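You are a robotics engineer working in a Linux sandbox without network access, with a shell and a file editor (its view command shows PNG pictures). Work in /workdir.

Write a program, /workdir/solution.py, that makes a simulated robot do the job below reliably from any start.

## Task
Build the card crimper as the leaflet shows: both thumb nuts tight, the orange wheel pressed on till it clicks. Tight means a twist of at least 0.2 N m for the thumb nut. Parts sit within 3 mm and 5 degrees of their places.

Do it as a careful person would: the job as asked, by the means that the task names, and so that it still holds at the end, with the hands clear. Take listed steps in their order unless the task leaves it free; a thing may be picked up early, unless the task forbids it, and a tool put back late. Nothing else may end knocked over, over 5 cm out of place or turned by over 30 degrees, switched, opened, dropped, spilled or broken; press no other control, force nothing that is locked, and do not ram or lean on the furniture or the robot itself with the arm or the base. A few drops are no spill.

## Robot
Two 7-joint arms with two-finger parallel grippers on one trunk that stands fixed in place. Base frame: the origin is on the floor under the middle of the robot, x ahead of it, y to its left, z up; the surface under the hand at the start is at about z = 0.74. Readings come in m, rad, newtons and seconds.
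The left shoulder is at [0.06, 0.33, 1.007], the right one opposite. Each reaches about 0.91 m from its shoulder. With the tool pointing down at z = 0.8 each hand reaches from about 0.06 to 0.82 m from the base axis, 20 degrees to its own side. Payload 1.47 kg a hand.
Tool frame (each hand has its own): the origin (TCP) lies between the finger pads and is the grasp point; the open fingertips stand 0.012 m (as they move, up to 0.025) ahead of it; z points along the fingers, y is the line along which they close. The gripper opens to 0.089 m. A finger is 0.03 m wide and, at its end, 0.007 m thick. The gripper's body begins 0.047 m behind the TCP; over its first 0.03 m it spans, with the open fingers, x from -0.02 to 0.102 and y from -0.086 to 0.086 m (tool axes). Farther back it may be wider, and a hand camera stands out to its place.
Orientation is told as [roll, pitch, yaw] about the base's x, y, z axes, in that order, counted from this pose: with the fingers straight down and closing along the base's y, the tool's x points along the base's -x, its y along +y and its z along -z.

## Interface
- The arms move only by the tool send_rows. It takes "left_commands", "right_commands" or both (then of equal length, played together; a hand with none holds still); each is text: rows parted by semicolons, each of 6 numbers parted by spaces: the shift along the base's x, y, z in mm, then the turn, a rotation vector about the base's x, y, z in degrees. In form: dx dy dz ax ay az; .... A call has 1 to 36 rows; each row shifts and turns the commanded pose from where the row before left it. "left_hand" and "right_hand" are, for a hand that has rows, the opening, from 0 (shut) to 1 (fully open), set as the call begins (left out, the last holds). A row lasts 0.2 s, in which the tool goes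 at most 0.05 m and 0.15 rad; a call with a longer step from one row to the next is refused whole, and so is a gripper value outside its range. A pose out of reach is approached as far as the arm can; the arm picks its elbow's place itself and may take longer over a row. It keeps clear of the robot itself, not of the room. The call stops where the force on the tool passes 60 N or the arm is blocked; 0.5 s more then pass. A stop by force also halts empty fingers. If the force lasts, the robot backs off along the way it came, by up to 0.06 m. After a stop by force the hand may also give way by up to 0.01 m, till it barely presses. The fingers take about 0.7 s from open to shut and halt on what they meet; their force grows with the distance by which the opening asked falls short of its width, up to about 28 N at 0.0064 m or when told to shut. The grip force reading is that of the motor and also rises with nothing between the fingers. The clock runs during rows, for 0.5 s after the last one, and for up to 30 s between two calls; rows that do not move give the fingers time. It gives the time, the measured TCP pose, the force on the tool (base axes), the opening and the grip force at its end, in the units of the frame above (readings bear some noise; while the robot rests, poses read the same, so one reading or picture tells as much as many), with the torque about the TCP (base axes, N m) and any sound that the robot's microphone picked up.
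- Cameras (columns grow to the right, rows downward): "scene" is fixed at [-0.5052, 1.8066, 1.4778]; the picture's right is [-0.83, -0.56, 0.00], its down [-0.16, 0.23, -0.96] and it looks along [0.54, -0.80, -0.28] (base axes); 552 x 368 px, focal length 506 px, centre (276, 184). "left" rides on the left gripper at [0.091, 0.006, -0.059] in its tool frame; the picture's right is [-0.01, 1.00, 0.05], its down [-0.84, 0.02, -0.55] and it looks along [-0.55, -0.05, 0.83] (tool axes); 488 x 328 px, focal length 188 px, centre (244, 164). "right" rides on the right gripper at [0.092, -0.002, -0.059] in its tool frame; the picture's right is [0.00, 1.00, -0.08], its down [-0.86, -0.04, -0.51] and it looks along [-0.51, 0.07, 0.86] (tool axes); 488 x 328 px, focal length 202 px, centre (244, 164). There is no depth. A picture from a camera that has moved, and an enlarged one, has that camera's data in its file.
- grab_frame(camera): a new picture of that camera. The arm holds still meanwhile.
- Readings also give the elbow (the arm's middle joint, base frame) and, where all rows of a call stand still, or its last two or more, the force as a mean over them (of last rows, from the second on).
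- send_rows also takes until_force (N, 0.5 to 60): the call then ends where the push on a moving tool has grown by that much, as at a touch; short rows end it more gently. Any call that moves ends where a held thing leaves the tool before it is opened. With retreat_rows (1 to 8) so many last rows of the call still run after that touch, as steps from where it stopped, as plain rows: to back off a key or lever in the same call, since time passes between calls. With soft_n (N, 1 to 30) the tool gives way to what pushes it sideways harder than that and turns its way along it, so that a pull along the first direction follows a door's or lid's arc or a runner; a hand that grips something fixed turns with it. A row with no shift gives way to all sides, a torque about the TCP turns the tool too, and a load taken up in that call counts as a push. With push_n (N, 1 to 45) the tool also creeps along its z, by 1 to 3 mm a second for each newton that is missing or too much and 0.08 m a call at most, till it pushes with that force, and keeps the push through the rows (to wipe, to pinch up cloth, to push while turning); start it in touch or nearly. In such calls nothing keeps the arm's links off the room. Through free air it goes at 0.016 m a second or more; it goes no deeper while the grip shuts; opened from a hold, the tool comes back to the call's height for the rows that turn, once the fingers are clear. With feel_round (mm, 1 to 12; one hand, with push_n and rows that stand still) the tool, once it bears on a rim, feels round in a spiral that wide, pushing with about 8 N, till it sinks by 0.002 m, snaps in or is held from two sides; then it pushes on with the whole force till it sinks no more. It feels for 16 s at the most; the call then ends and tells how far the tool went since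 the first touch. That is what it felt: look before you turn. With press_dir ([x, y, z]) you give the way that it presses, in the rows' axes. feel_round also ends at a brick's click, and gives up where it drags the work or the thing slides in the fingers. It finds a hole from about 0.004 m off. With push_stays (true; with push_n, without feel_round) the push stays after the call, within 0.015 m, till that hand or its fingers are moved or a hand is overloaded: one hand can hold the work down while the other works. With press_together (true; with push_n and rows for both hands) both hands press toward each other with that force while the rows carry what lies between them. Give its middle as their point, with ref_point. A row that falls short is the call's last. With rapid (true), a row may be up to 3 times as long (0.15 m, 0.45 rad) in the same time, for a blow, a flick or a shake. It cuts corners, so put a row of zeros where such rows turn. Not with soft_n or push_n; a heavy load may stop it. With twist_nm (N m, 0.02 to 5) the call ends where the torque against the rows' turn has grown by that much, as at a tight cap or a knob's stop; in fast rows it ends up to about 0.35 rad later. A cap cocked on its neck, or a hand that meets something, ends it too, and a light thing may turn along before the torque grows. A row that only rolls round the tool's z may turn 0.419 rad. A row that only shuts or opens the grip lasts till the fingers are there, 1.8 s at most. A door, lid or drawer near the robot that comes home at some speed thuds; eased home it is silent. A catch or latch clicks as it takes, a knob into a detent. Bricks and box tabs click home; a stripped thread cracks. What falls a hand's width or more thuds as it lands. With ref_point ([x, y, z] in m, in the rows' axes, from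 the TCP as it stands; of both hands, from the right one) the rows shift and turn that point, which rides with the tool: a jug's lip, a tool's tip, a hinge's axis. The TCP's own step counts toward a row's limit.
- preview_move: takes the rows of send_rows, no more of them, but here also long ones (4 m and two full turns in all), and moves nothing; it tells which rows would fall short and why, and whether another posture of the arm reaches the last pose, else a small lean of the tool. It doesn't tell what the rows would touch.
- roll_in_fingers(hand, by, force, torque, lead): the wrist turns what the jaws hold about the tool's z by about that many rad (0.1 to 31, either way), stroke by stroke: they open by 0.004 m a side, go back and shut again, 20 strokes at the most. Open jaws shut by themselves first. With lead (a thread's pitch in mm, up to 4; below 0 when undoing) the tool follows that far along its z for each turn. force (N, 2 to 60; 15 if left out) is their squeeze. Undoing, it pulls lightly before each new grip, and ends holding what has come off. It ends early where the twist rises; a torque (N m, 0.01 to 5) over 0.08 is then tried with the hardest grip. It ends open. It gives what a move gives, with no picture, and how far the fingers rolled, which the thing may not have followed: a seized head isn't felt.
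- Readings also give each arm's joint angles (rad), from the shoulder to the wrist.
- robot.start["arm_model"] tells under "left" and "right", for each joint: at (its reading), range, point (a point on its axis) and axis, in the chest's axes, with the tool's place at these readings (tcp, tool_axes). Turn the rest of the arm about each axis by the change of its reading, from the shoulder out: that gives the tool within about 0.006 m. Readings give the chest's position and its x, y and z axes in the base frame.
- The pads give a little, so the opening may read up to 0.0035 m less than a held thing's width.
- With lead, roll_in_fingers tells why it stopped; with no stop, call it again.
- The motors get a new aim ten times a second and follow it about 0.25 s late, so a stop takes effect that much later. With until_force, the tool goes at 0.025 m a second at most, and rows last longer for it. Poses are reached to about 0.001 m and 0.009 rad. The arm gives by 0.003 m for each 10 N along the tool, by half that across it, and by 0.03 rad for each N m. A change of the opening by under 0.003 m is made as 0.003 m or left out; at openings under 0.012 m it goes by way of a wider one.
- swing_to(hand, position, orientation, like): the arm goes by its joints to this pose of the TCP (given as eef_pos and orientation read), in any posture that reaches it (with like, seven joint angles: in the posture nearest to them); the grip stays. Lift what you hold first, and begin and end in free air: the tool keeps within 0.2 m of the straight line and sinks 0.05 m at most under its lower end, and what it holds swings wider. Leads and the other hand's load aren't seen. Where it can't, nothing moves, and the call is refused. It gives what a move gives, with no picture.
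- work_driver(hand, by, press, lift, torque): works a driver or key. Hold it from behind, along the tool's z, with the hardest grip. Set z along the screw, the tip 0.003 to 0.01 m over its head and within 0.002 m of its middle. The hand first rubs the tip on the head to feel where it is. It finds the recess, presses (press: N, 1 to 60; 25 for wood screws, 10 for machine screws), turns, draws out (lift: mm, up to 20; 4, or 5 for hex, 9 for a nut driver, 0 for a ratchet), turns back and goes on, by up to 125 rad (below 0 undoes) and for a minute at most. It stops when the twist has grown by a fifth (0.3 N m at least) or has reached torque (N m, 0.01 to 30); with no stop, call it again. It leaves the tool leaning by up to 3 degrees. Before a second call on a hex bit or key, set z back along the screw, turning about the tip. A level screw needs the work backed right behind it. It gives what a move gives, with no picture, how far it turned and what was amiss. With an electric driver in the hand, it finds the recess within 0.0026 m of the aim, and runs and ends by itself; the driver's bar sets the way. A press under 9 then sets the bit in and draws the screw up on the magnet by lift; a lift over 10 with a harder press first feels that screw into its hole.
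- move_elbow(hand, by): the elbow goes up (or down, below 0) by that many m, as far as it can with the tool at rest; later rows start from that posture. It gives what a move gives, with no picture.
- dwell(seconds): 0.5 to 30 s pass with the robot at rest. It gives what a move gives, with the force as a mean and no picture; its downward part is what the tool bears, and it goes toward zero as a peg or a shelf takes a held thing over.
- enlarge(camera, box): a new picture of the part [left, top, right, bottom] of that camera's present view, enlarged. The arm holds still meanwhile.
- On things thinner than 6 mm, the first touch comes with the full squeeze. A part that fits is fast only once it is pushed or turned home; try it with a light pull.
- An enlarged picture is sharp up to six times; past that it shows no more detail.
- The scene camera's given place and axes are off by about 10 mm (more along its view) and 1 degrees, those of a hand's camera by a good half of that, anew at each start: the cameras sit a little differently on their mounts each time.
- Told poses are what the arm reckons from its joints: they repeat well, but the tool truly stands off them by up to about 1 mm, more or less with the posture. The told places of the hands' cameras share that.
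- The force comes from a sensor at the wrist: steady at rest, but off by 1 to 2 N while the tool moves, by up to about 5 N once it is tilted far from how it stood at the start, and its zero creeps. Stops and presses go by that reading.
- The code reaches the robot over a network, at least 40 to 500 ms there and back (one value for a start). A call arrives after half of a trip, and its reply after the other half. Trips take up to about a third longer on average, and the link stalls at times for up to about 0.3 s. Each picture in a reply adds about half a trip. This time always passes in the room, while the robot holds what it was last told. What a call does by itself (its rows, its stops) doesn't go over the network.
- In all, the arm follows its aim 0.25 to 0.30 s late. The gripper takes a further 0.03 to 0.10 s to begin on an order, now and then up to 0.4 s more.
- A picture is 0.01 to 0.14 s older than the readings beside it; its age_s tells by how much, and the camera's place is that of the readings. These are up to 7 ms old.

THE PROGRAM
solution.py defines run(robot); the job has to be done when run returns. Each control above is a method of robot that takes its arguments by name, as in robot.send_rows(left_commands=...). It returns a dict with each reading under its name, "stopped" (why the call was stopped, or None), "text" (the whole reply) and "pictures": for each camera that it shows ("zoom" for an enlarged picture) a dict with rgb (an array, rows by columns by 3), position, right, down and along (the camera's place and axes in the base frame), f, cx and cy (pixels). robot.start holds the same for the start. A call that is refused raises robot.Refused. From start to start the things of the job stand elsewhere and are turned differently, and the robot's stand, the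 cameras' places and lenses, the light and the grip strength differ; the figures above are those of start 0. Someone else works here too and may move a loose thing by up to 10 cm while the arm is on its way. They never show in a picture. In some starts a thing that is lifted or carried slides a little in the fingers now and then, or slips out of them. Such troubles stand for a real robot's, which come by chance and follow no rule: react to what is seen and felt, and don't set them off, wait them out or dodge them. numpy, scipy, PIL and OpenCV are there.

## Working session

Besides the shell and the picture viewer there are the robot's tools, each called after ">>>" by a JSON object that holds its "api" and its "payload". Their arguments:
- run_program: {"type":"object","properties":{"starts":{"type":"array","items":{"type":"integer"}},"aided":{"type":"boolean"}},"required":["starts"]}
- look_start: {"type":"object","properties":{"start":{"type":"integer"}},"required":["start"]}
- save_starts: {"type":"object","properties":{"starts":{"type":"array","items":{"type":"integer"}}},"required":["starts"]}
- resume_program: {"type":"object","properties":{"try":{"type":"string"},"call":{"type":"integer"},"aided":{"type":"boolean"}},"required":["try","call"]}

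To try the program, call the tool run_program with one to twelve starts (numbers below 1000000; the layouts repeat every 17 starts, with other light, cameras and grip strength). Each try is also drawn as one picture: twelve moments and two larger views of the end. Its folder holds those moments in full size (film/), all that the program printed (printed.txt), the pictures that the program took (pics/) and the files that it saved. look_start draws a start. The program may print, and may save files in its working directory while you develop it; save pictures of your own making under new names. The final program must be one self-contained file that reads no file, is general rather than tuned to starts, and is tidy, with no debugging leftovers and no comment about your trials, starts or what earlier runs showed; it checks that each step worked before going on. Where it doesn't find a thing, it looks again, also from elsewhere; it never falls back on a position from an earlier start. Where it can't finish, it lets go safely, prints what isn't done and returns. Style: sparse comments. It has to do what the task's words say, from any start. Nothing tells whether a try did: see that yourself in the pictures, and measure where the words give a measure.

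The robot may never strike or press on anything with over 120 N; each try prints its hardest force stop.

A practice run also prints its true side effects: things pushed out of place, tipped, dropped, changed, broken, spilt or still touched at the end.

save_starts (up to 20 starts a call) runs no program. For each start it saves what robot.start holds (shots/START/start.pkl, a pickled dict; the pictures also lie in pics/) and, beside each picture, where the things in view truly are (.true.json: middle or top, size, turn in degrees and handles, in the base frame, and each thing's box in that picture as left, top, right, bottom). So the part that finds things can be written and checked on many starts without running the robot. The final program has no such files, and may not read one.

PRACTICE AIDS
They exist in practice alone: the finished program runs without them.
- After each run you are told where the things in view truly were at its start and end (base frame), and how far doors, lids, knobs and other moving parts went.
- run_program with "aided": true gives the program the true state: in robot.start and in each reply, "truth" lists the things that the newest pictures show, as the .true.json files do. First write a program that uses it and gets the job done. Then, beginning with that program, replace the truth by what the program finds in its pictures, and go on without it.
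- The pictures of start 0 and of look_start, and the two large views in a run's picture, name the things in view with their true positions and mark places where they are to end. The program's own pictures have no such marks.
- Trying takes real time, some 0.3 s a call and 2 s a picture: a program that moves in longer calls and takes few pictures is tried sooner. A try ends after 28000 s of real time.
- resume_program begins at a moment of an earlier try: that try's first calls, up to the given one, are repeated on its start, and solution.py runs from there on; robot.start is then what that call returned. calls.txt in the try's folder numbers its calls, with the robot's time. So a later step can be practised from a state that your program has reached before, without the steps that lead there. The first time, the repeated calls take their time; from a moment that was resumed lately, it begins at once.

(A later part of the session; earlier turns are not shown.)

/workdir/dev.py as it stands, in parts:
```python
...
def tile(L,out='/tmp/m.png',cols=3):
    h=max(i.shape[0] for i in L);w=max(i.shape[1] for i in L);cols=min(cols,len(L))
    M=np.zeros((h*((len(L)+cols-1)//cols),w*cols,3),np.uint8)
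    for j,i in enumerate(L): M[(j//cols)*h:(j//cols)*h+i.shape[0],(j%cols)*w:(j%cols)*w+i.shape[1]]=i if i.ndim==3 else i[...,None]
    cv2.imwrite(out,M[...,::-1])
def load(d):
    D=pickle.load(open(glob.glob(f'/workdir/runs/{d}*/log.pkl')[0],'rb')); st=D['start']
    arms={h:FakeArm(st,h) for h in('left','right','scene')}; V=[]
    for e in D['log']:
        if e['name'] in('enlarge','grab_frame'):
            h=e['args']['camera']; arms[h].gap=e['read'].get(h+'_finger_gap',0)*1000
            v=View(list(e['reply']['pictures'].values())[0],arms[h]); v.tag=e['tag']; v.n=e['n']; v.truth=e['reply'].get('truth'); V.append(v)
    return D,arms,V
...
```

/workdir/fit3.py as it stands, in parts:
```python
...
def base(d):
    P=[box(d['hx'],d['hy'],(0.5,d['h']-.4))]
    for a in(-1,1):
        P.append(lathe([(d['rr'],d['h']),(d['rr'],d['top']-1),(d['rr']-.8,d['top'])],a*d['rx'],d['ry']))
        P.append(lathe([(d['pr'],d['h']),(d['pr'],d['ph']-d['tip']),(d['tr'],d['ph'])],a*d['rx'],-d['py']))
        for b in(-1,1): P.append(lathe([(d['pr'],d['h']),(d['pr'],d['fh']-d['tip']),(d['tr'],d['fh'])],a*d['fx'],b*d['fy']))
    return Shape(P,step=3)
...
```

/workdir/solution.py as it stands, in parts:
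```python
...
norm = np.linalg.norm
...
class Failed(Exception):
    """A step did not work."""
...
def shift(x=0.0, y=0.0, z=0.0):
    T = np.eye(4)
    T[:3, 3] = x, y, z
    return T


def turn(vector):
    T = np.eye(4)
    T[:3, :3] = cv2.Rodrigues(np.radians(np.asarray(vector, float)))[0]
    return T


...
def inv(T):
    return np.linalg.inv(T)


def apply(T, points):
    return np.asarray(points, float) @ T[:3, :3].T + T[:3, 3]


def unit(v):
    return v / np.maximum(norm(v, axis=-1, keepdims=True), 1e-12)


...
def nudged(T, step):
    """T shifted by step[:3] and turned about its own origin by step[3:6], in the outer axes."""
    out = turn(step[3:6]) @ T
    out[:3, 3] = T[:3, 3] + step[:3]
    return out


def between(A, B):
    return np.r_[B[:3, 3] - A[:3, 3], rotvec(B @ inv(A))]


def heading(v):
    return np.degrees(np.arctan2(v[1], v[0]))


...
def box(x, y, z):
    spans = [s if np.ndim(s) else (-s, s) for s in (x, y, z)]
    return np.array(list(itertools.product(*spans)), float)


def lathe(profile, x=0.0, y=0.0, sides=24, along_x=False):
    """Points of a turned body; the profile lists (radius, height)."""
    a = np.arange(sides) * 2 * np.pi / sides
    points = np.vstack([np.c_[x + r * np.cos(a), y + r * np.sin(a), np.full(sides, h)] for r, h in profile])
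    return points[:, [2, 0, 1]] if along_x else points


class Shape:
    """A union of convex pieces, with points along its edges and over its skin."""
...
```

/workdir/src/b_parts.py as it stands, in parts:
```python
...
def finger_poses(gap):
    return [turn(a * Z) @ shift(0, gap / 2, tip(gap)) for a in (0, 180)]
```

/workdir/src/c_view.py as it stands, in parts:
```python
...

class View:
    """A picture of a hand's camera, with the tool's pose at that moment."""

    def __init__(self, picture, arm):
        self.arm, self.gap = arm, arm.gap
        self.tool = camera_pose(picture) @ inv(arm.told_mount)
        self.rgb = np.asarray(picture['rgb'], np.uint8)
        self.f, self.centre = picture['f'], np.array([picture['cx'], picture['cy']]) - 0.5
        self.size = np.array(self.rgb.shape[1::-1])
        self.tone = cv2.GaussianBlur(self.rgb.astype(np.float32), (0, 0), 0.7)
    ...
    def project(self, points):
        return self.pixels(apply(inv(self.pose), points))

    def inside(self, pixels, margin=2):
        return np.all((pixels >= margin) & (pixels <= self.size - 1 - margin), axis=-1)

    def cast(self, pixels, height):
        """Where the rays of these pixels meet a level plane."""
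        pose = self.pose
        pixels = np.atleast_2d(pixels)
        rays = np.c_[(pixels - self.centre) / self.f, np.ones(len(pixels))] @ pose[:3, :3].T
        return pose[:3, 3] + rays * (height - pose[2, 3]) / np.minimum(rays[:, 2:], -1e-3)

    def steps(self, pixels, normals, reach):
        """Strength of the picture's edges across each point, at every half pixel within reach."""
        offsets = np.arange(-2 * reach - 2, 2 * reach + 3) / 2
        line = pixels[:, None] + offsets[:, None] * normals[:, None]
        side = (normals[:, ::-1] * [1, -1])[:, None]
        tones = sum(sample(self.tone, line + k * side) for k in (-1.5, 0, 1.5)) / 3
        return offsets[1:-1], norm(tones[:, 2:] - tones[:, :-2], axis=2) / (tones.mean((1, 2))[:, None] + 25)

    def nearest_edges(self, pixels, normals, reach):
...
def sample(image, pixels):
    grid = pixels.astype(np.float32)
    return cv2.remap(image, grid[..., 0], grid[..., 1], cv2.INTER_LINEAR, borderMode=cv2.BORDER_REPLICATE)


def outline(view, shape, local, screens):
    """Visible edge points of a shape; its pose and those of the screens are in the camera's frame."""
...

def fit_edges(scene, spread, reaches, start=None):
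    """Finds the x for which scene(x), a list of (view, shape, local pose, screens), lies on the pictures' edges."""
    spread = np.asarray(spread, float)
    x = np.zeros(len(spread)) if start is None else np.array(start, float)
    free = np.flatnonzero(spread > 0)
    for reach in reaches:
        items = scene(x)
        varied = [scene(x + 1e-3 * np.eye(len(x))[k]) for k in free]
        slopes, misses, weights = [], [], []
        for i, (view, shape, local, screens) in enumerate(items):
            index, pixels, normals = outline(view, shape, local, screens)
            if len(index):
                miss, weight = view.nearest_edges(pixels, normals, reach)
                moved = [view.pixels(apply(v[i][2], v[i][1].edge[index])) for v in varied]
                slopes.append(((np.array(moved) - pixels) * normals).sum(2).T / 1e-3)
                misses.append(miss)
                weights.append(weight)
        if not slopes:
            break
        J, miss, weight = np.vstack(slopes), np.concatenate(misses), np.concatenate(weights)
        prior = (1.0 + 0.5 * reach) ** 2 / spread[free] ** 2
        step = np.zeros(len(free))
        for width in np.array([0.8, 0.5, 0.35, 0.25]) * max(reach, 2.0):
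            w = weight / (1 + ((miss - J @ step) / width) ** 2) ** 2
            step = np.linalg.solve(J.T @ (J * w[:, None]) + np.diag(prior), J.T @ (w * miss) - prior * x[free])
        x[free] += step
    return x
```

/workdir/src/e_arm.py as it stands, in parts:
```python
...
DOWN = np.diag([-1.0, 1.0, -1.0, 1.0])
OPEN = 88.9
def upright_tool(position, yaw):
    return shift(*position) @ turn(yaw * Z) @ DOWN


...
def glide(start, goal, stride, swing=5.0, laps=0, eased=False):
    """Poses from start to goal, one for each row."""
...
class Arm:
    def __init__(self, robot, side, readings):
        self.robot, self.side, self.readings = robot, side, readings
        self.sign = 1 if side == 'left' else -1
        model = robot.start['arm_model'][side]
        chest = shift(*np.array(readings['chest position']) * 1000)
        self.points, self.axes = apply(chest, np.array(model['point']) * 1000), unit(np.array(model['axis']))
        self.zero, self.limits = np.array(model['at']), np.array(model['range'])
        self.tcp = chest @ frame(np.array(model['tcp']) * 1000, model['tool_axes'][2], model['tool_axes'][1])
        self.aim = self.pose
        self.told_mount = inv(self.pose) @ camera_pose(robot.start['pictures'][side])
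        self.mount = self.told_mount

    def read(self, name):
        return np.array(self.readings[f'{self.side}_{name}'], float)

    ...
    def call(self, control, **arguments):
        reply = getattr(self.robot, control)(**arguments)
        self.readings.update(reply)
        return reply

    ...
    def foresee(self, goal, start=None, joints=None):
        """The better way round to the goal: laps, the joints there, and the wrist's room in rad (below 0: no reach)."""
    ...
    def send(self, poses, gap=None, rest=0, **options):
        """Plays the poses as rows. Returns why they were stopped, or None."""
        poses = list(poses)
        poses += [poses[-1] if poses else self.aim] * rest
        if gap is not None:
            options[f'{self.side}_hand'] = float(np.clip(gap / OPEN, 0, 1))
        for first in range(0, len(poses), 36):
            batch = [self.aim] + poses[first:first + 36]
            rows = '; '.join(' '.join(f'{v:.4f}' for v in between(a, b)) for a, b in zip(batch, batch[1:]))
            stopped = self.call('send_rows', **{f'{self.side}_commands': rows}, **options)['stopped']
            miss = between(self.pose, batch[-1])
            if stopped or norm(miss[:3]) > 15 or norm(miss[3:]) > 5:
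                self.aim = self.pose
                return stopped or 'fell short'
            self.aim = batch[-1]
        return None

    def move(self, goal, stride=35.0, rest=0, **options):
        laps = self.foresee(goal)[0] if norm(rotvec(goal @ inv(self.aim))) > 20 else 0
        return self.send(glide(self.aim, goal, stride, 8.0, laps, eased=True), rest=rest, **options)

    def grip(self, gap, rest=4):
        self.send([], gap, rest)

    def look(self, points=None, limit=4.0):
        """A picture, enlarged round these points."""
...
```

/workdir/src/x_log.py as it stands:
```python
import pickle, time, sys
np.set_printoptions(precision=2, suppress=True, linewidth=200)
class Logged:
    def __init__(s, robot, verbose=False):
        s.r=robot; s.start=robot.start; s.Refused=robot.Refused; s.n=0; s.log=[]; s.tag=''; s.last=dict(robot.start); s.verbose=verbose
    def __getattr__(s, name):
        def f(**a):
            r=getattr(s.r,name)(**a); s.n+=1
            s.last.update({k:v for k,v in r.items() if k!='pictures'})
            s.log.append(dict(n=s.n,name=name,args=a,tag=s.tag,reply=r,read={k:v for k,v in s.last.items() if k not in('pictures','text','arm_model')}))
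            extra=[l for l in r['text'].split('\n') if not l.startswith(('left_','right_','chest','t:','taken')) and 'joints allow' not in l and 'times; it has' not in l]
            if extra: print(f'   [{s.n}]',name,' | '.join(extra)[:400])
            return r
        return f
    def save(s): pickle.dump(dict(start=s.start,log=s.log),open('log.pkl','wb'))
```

```bash
cd /workdir; python3 - <<'E'
s=open('src/c_view.py').read()
s=s.replace('''class View:
''','''def above(value, level, width):
    return np.clip(0.5 + (value - level) / (2 * width), 0, 1)


# Membership from r = log(red / green), b = log(blue / green) and g = log(green), all relative to the table's grey.
COLOURS = {
    'teal': lambda r, b, g: above(-r, 0.26, 0.06) * above(-b, -0.14, 0.04),
    'purple': lambda r, b, g: above(r + b, 0.26, 0.08) * above(b, 0.02, 0.06) * above(r, 0.03, 0.04) * above(-r, -0.6, 0.1),
    'brass': lambda r, b, g: above(-b, 0.56, 0.1) * above(-r - 0.22 * b, -0.27, 0.06),
    'orange': lambda r, b, g: above(r, 0.38, 0.06) * above(-b, 0.45, 0.1),
    'red': lambda r, b, g: above(r + 0.5 * b, 0.45, 0.12),
    'black': lambda r, b, g: above(-g, 0.4, 0.15) * above(b, -0.3, 0.1) * above(-abs(r), -0.2, 0.06),
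    'cream': lambda r, b, g: above(r - b, 0.08, 0.04) * above(b - r, -0.34, 0.06) * above(g, 0.15, 0.15),
    'wood': lambda r, b, g: above(r - b, 0.28, 0.06) * above(r, 0.05, 0.04) * above(-b, 0.12, 0.05),
    'steel': lambda r, b, g: above(-abs(r - b), -0.3, 0.1) * above(g, -0.6, 0.2),
    'white': lambda r, b, g: above(-abs(r) - abs(b), -0.16, 0.05) * above(g, 0.3, 0.08),
    'cloth': lambda r, b, g: above(-r, 0.07, 0.03) * above(r, -0.28, 0.04) * above(-b, 0.06, 0.03),
}


class View:
''',1)
s=s.replace('''    def steps(self''','''    def colour(self, name):
        if name not in self.cache:
            r, g, b = np.moveaxis(np.log((self.tone + 10) / (self.arm.grey + 10)), 2, 0)
            self.cache[name] = (COLOURS[name](r - g, b - g, g) * self.clear()).astype(np.float32)
        return self.cache[name]

    def fingers(self):
        return [(FINGER, inv(self.arm.mount) @ pose, 1.0) for pose in finger_poses(self.gap)]

    def cover(self, screens):
        mask = np.zeros(self.rgb.shape[:2], np.uint8)
        for shape, local, *_ in screens:
            for piece in shape.pieces:
                points = apply(local, piece.points)
                if points[:, 2].min() > 2:
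                    cv2.fillConvexPoly(mask, cv2.convexHull(np.round(self.pixels(points)).astype(np.int32)), 1)
        return mask

    def clear(self):
        """1 where the hand's own fingers are not in the way."""
        if 'clear' not in self.cache:
            self.cache['clear'] = 1 - cv2.dilate(self.cover(self.fingers()), np.ones((7, 7))).astype(np.float32)
        return self.cache['clear']

    def steps(self''',1)
s=s.replace('''def fit_edges(''','''def support(view, shape, local, screens):
    """For each visible edge point of the shape: its index, and how well an edge of the picture bears it out."""
    index, pixels, normals = outline(view, shape, local, screens)
    if not len(index):
        return index, np.zeros(0)
    miss, weight = view.nearest_edges(pixels, normals, 2)
    slack = max(0.9, 0.35 * view.f / norm(apply(local, shape.middle)))
    return index, weight * np.exp(-0.5 * (miss / slack) ** 2)


def fit_edges(''',1)
s=s.replace('''    grid = pixels.astype(np.float32)
    return cv2.remap(image, grid[..., 0], grid[..., 1], cv2.INTER_LINEAR, borderMode=cv2.BORDER_REPLICATE)''','''    grid = np.clip(pixels, -5, 9999).astype(np.float32)
    return cv2.remap(image, grid, None, cv2.INTER_LINEAR, borderMode=cv2.BORDER_REPLICATE)''')
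open('src/c_view.py','w').write(s)

s=open('src/e_arm.py').read()
a=s.index("        for first in range(0, len(poses), 36):"); b=s.index("    def move(self")
s=s[:a]+'''        for first in range(0, len(poses), 36):
            rows = []
            for pose in poses[first:first + 36]:
                rows.append(np.round(between(self.aim, pose), 1) + 0.0)
                self.aim = nudged(self.aim, rows[-1])
            text = '; '.join(' '.join(f'{v:.1f}' for v in row) for row in rows)
            reply = self.call('send_rows', **{f'{self.side}_commands': text}, **options)
            stopped = reply['stopped'] or ('out of reach' if 'out of reach' in reply['text'] else None)
            if stopped or 'push_n' in options or 'soft_n' in options:
                self.aim = self.pose
            if stopped:
                return stopped
        return None

'''+s[b:]
a=s.index("    def move(self"); b=s.index("    def grip(self")
s=s[:a]+'''    def move(self, goal, stride=35.0, rest=0, gap=None):
        """A move through free air."""
        laps = self.foresee(goal)[0] if norm(between(self.aim, goal) / np.repeat([150, 15], 3)) > 1 else 0
        stopped = self.send(glide(self.aim, goal, stride, 8.2, laps, eased=True), gap, rest)
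        if stopped and norm(between(self.pose, goal)) > 5:
            raise Failed(f'the {self.side} arm did not arrive: {stopped}')
        if rest:
            self.aim = nudged(self.aim, 0.25 * between(self.aim, self.pose))

    def swing(self, goal):
        like = self.foresee(goal, joints=np.array([0, -0.3, 0, 2.2, 0, 1.2, 0]), start=goal)[1]
        self.call('swing_to', hand=self.side, position=(goal[:3, 3] / 1000).tolist(), like=like.tolist(),
                  orientation=Rotation.from_matrix((goal @ DOWN)[:3, :3]).as_euler('xyz').tolist())
        self.aim = self.pose

    def vantage(self, target, yaw, distance, lowest, slant=28.0):
        """A reachable pose from which the camera sees the target, leaning toward the shoulder if need be."""
        sight = self.mount[:3, 3] + distance * (turn(-slant * Y)[:3, 2])
        outward = unit((target - self.points[0]) * [1, 1, 0])
        for lean in range(0, 50, 6):
            for spin in (0, 20, -20):
                pose = shift(*target) @ turn(lean * np.cross(outward, Z)) @ turn((yaw + spin) * Z) @ DOWN @ shift(*-sight)
                pose[2, 3] = max(pose[2, 3], lowest)
                if self.foresee(shift(*10 * outward) @ pose)[2] > 0.25:
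                    return pose
        raise Failed('no place to look from')

'''+s[b:]
s=s.replace("        self.mount = self.told_mount\n","        self.mount, self.grey = self.told_mount, None\n")
open('src/e_arm.py','w').write(s)
E
cat > src/d_find.py <<'E'
# ---------------------------------------------------------------- finding things

def table_grey(view, height):
    spots = view.project([(x, y, height) for x in range(260, 480, 10) for y in range(-300, 300, 10)])
    return np.median(sample(view.tone, spots[None, view.inside(spots)])[0], axis=0)


def patches(view, colour, height, smallest=60):
    """Outlines of the patches of a colour, cast onto a level plane."""
    mask = cv2.morphologyEx((view.colour(colour) > 0.5).astype(np.uint8), cv2.MORPH_CLOSE, np.ones((3, 3)))
    mask = cv2.morphologyEx(mask, cv2.MORPH_OPEN, cv2.getStructuringElement(cv2.MORPH_ELLIPSE, (9, 9)))
    contours = cv2.findContours(mask, cv2.RETR_EXTERNAL, cv2.CHAIN_APPROX_NONE)[0]
    return [view.cast(c[:, 0], height)[:, :2].astype(np.float32) for c in contours if cv2.contourArea(c) > smallest]


def spot_base(view, table):
    """Rough pose of the teal plate, up to a quarter turn."""
    for patch in sorted(patches(view, 'teal', table + 10), key=cv2.contourArea, reverse=True):
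        centre, size, yaw = cv2.minAreaRect(patch)
        if 115 < min(size) and max(size) < 210 and cv2.contourArea(patch) > 0.6 * size[0] * size[1]:
            return shift(*centre, table) @ turn(yaw * Z)
    return None


def rod_support(items):
    """The worst view's support of the plate, and the mean support of the rods and pins."""
    found = [(item[1].owner[index] == 0, score) for item in items for index, score in [support(*item)]]
    return (min(score[plate].sum() / max(plate.sum(), 20) for plate, score in found),
            np.mean([score[~plate].sum() / max((~plate).sum(), 20) for plate, score in found]))


def calibrate(base_views, finger_views, base, scale, quarters):
    """Fits the base's pose, the kit's scale and the true mounts of the cameras."""
    arms = list({view.arm.side: view.arm for view in base_views}.values())
    shape = Shape(PIECES['base'], step=3.0)

    def state(x, start):
        mounts = {arm: nudged(arm.told_mount, x[7 + 6 * i:13 + 6 * i]) for i, arm in enumerate(arms)}
        return nudged(start, x[:6]), scale + x[6] / 100, mounts

    def scene(x, start, with_fingers=False):
        pose, s, mounts = state(x, start)
        items = [(v, shape, inv(v.tool @ mounts[v.arm]) @ pose @ np.diag([s, s, s, 1]), []) for v in base_views]
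        return items + [(v, PAD, inv(mounts[v.arm]) @ finger, []) for v in finger_views * with_fingers
                        for finger in finger_poses(v.gap)]

    spread = [8, 8, 6, 0, 0, 3, 4] + [6, 6, 6, 0.6, 0.6, 0.6] * len(arms)
    known = np.concatenate([np.zeros(7)] + [between(arm.told_mount, arm.mount) for arm in arms])
    fits = []
    for quarter in quarters:
        start = base @ turn(90 * quarter * Z)
        x = fit_edges(lambda x: scene(x, start), spread, (28, 20, 14, 10, 7, 5, 3, 2), known)
        fits.append((sum(rod_support(scene(x, start))), x, start))
    _, x, start = max(fits, key=lambda fit: fit[0])
    x = fit_edges(lambda x: scene(x, start, True), spread, (20, 14, 10, 7, 5, 3, 2, 2), x)
    return (*state(x, start), rod_support(scene(x, start)))


E
cat > src/g_job.py <<'E'
# ---------------------------------------------------------------- the workbench

class Bench:
    def __init__(self, robot):
        self.robot = robot
        readings = dict(robot.start)
        self.left, self.right = Arm(robot, 'left', readings), Arm(robot, 'right', readings)
        self.table, self.scale, self.base = 740.0, 1.0, None

    def rest_pose(self, arm):
        return upright_tool((330, 400 * arm.sign, self.table + 270), 80 * arm.sign)

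    def park(self, arm):
        arm.move(self.rest_pose(arm), gap=OPEN)

    def measure_up(self):
        for arm in (self.left, self.right):
            arm.swing(self.rest_pose(arm))
        base_views, finger_views = [], []
        for arm in (self.left, self.right):
            self.robot.tag = 'over'
            arm.move(upright_tool((440, 90 * arm.sign, self.table + 300), 5 * arm.sign), rest=2)
            view = arm.look()
            arm.grey = table_grey(view, self.table)
            first = self.base is None
            if first:
                self.base = spot_base(view, self.table)
            self.robot.tag = 'finger'
            arm.move(shift(350, 60 * arm.sign, self.table + 160) @ turn(20 * arm.sign * Z) @ turn(22 * Y) @ DOWN, rest=2, gap=36)
            finger_views.append(arm.look(apply(arm.pose, box(20, 36, (-16, 34)))))
            self.robot.tag = 'base'
            bounds = apply(self.base, np.vstack([box(95, 95, (0, 10)), box(65, 65, (0, 130))]))
            for yaw, distance, slant in ((0, 330, 32), (45, 230, 27), (105, 240, 25)):
                arm.move(arm.vantage(self.base[:3, 3] + 30 * Z, yaw * arm.sign, distance, self.table + 185, slant), rest=2, gap=OPEN)
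                base_views.append(arm.look(bounds))
            self.base, self.scale, mounts, quality = calibrate(base_views, finger_views, self.base, self.scale, range(4 if first else 1))
            for hand, mount in mounts.items():
                hand.mount = mount
            self.table = self.base[2, 3]
            print('calib', self.base[:3, 3], heading(self.base[:3, 0]), self.scale, quality, [between(h.told_mount, h.mount) for h in mounts], arm.joints)
            self.robot.tag = 'survey'
            self.survey_views(arm)
            self.park(arm)

    def survey_views(self, arm):
        middle = self.base[:3, 3] + (50, 265 * arm.sign, 20)
        views = []
        for yaw in (45, -40):
            arm.move(arm.vantage(middle, yaw * arm.sign, 400, self.table + 200, 30), rest=2)
            print(arm.joints)
            for part in SIDES:
                views.append(arm.look(middle + (0, 95 * part, 0) + lathe([(150, -20), (130, 60)], sides=12)))
        return views


E
cat > t2.py <<'E'
def run(robot):
    robot=Logged(robot)
    try: Bench(robot).measure_up()
    finally: robot.save()
E
cat src/[a-w]_*.py src/x_log.py t2.py > solution.py
```

```text
(no output)
```

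>>> {"api": "run_program", "payload": {"starts": [0,1], "aided": true}}

```text
start 0: the program crashed; ended at 93 s after 38 calls; force stops 0; side effects: pressed on wallx- with the arm or base; picture: runs/011_start0/film.png
truly, at the start (base frame, m): crimper base middle [0.645, 0.112, 0.802], turned 105.0 degrees; slotted cheek middle [0.677, 0.424, 0.794], turned -118.0 degrees; bearing block middle [0.727, -0.254, 0.762], turned 95.0 degrees; feed table middle [0.674, 0.224, 0.764], turned -165.0 degrees; slotted cheek middle [0.692, 0.341, 0.794], turned 52.0 degrees; bearing block middle [0.595, -0.071, 0.762], turned 3.0 degrees; feed table middle [0.599, 0.379, 0.771], turned 100.0 degrees; long drive roller middle [0.755, -0.161, 0.771], turned 10.0 degrees; red roller middle [0.687, -0.165, 0.771], turned -170.0 degrees; top bar middle [0.536, 0.337, 0.766], turned 128.0 degrees; thumb nut middle [0.566, -0.112, 0.759], turned 96.0 degrees; thumb nut middle [0.579, -0.265, 0.759], turned 4.0 degrees; hand wheel middle [0.603, -0.199, 0.763], turned 60.0 degrees; peg board middle [0.612, 0.354, 0.751], turned -84.0 degrees; roller board middle [0.667, -0.168, 0.756], turned -80.0 degrees
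truly, at the end (base frame, m): crimper base middle [0.645, 0.112, 0.802], turned 105.0 degrees; slotted cheek middle [0.677, 0.424, 0.794], turned -118.0 degrees; bearing block middle [0.727, -0.254, 0.762], turned 95.0 degrees; feed table middle [0.674, 0.224, 0.764], turned -165.0 degrees; slotted cheek middle [0.692, 0.341, 0.794], turned 52.0 degrees; bearing block middle [0.595, -0.071, 0.762], turned 3.0 degrees; feed table middle [0.599, 0.379, 0.771], turned 100.0 degrees; long drive roller middle [0.755, -0.161, 0.771], turned 10.0 degrees; red roller middle [0.687, -0.165, 0.771], turned -170.0 degrees; top bar middle [0.536, 0.337, 0.766], turned 128.0 degrees; thumb nut middle [0.566, -0.112, 0.759], turned 96.0 degrees; thumb nut middle [0.579, -0.265, 0.759], turned 4.0 degrees; hand wheel middle [0.603, -0.199, 0.763], turned 60.0 degrees; green tea towel middle [0.666, -0.406, 0.76], its own corners [[0.559, -0.46, 0.751], [0.626, -0.369, 0.741], [0.738, -0.374, 0.741], [0.737, -0.532, 0.741]], 31% lying open; peg board middle [0.612, 0.354, 0.751], turned -84.0 degrees; roller board middle [0.667, -0.168, 0.756], turned -80.0 degrees
calib [644.38 112.36 735.77] 104.70002137985222 1.0504022900261027 (np.float64(0.7220703866705697), np.float64(0.8251658065273205)) [array([ 2.22, -2.09, -9.53, -0.83,  0.06, -0.24])] [ 0.58  0.59 -0.28  1.36  0.16  1.22 -1.02]
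[ 0.23  0.3  -0.21  1.47  0.06  1.38 -2.34]
[ 0.53  0.43 -0.94  1.47  0.35  1.42  2.01]
calib [644.51 112.09 740.46] 104.73889154518864 1.0506193821370833 (np.float64(0.680303368969595), np.float64(0.8278615527485976)) [array([  2.37,  -2.03, -14.2 ,  -0.79,   0.04,  -0.22]), array([  3.94,   0.03, -13.45,  -0.27,   0.09,  -0.14])] [ 0.79  0.74 -0.22  1.19  0.17  1.02 -0.74]
[ 0.46  0.53 -0.07  1.13  0.04  1.49 -1.96]
[ 0.9   0.43 -0.91  1.45  0.34  1.42  2.43]
   [38] send_rows the right forearm leant on something, up to 149 N | hardest press of base, trunk or arm so far: 148 N | stops so far: 1 | stopped in row 28 (right hand): the arm was blocked (forearm on something outside); the commanded pose is now the measured one
Traceback (most recent call last):
  File "solution.py", line 693, in run
    try: Bench(robot).measure_up()
         ~~~~~~~~~~~~~~~~~~~~~~~^^
  File "solution.py", line 663, in measure_up
    self.park(arm)
    ~~~~~~~~~^^^^^
  File "solution.py", line 634, in park
    arm.move(self.rest_pose(arm), gap=OPEN)
    ~~~~~~~~^^^^^^^^^^^^^^^^^^^^^^^^^^^^^^^
  File "solution.py", line 580, in move
    raise Failed(f'the {self.side} arm did not arrive: {stopped}')
<run_path>.Failed: the right arm did not arrive: stopped in row 28 (right hand): the arm was blocked (forearm on something outside); the commanded pose is now the measured one

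start 1: the program ran to its end; ended at 90 s after 38 calls; force stops 0; side effects: none; picture: runs/011_start1/film.png
truly, at the start (base frame, m): crimper base middle [0.658, 0.017, 0.803], turned -1.0 degrees; slotted cheek middle [0.734, 0.337, 0.794], turned 19.0 degrees; bearing block middle [0.611, -0.163, 0.753], turned 158.0 degrees; feed table middle [0.692, 0.163, 0.772], turned 39.0 degrees; slotted cheek middle [0.75, 0.266, 0.794], turned 103.0 degrees; bearing block middle [0.73, -0.382, 0.763], turned 128.0 degrees; feed table middle [0.636, 0.32, 0.772], turned 107.0 degrees; long drive roller middle [0.815, -0.253, 0.771], turned 18.0 degrees; red roller middle [0.748, -0.266, 0.771], turned -162.0 degrees; top bar middle [0.593, 0.223, 0.767], turned 151.0 degrees; thumb nut middle [0.86, -0.148, 0.75], turned -23.0 degrees; thumb nut middle [0.682, -0.23, 0.759], turned 151.0 degrees; hand wheel middle [0.659, -0.349, 0.763], turned 63.0 degrees; peg board middle [0.676, 0.259, 0.752], turned -77.0 degrees; roller board middle [0.728, -0.272, 0.757], turned -72.0 degrees
truly, at the end (base frame, m): crimper base middle [0.658, 0.017, 0.803], turned -1.0 degrees; slotted cheek middle [0.734, 0.337, 0.794], turned 19.0 degrees; bearing block middle [0.611, -0.163, 0.753], turned 158.0 degrees; feed table middle [0.692, 0.163, 0.772], turned 39.0 degrees; slotted cheek middle [0.75, 0.266, 0.794], turned 103.0 degrees; bearing block middle [0.73, -0.382, 0.763], turned 128.0 degrees; feed table middle [0.636, 0.32, 0.772], turned 107.0 degrees; long drive roller middle [0.815, -0.253, 0.771], turned 18.0 degrees; red roller middle [0.748, -0.266, 0.771], turned -162.0 degrees; top bar middle [0.593, 0.223, 0.767], turned 151.0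 degrees; thumb nut middle [0.86, -0.148, 0.75], turned -23.0 degrees; thumb nut middle [0.682, -0.23, 0.759], turned 151.0 degrees; hand wheel middle [0.659, -0.349, 0.763], turned 63.0 degrees
calib [656.88  16.83 741.83] -1.2841412663117273 1.0487159397395147 (np.float64(0.8133603539948293), np.float64(0.8360400897052616)) [array([ 4.39,  2.33, -0.2 , -0.06,  1.03,  0.07])] [ 0.56  0.94 -0.15  0.76  0.13  1.45 -1.21]
[ 0.33  0.38 -0.15  1.32  0.06  1.44 -2.17]
[ 0.63  0.43 -0.89  1.41  0.33  1.46  2.2 ]
calib [657.15  16.9  743.64] -1.1508211921867983 1.0498802271025416 (np.float64(0.7988313466529998), np.float64(0.7991539202354158)) [array([ 4.34,  2.18, -2.47, -0.02,  1.04, -0.06]), array([-4.01,  1.73,  1.14,  1.07,  0.84,  0.26])] [ 0.69  0.73 -0.25  1.15  0.18  1.18 -0.86]
[ 0.38  0.4  -0.13  1.28  0.05  1.46 -2.1 ]
[ 0.71  0.41 -0.91  1.44  0.33  1.45  2.24]
```

```bash
cd /workdir; ls runs; python3 - <<'E'
from dev import *
d=sorted(glob.glob('runs/*_start1'))[-1][5:8]
D,arms,V=load(d)
tile([v.rgb for v in V if v.tag!='base'],cols=4)
print([(v.tag,round(v.f)) for v in V])
E
```

```text
002_start1
003_start11
004_start11
005_start11
007_start11
008_start14
011_start0
011_start1
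[('over', 213), ('finger', 436), ('base', 416), ('base', 238), ('base', 282), ('survey', 368), ('survey', 450), ('survey', 462), ('survey', 368), ('over', 196), ('finger', 450), ('base', 411), ('base', 237), ('base', 272), ('survey', 457), ('survey', 364), ('survey', 364), ('survey', 454)]
```

View /tmp/m.png

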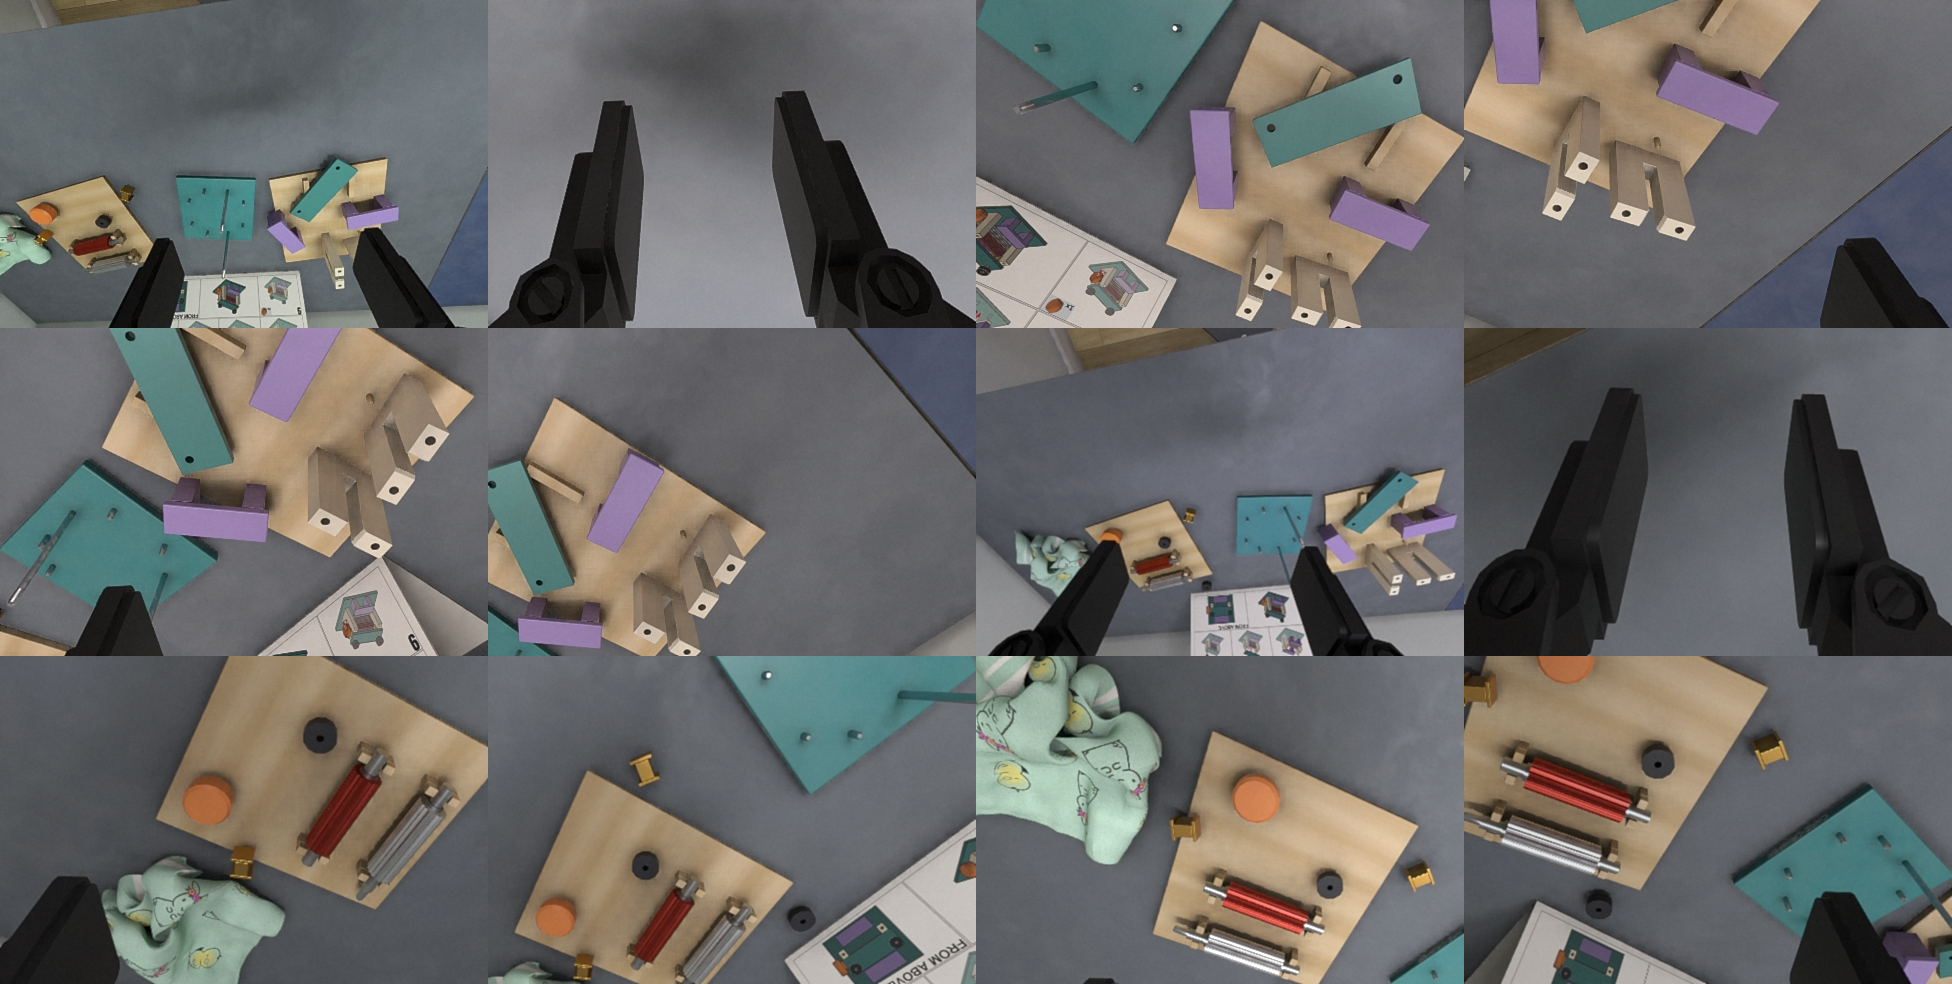

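```bash
cd /workdir && ls && ls src runs && wc -l src/*
```

```text
an1.py
col1.py
dev.py
fit1.py
fit2.py
fit3.py
fit4.py
mont.py
pics
runs
scales.json
shots
solution.py
src
start0
t1.py
t2.py
tab.py
tablez.json
runs:
002_start1
003_start11
004_start11
005_start11
007_start11
008_start14
011_start0
011_start1

src:
a_geom.py
b_parts.py
c_view.py
d_find.py
e_arm.py
g_job.py
x0.py
x_log.py
  172 src/a_geom.py
   69 src/b_parts.py
  160 src/c_view.py
   58 src/d_find.py
  161 src/e_arm.py
   55 src/g_job.py
   40 src/x0.py
   15 src/x_log.py
  730 total
```

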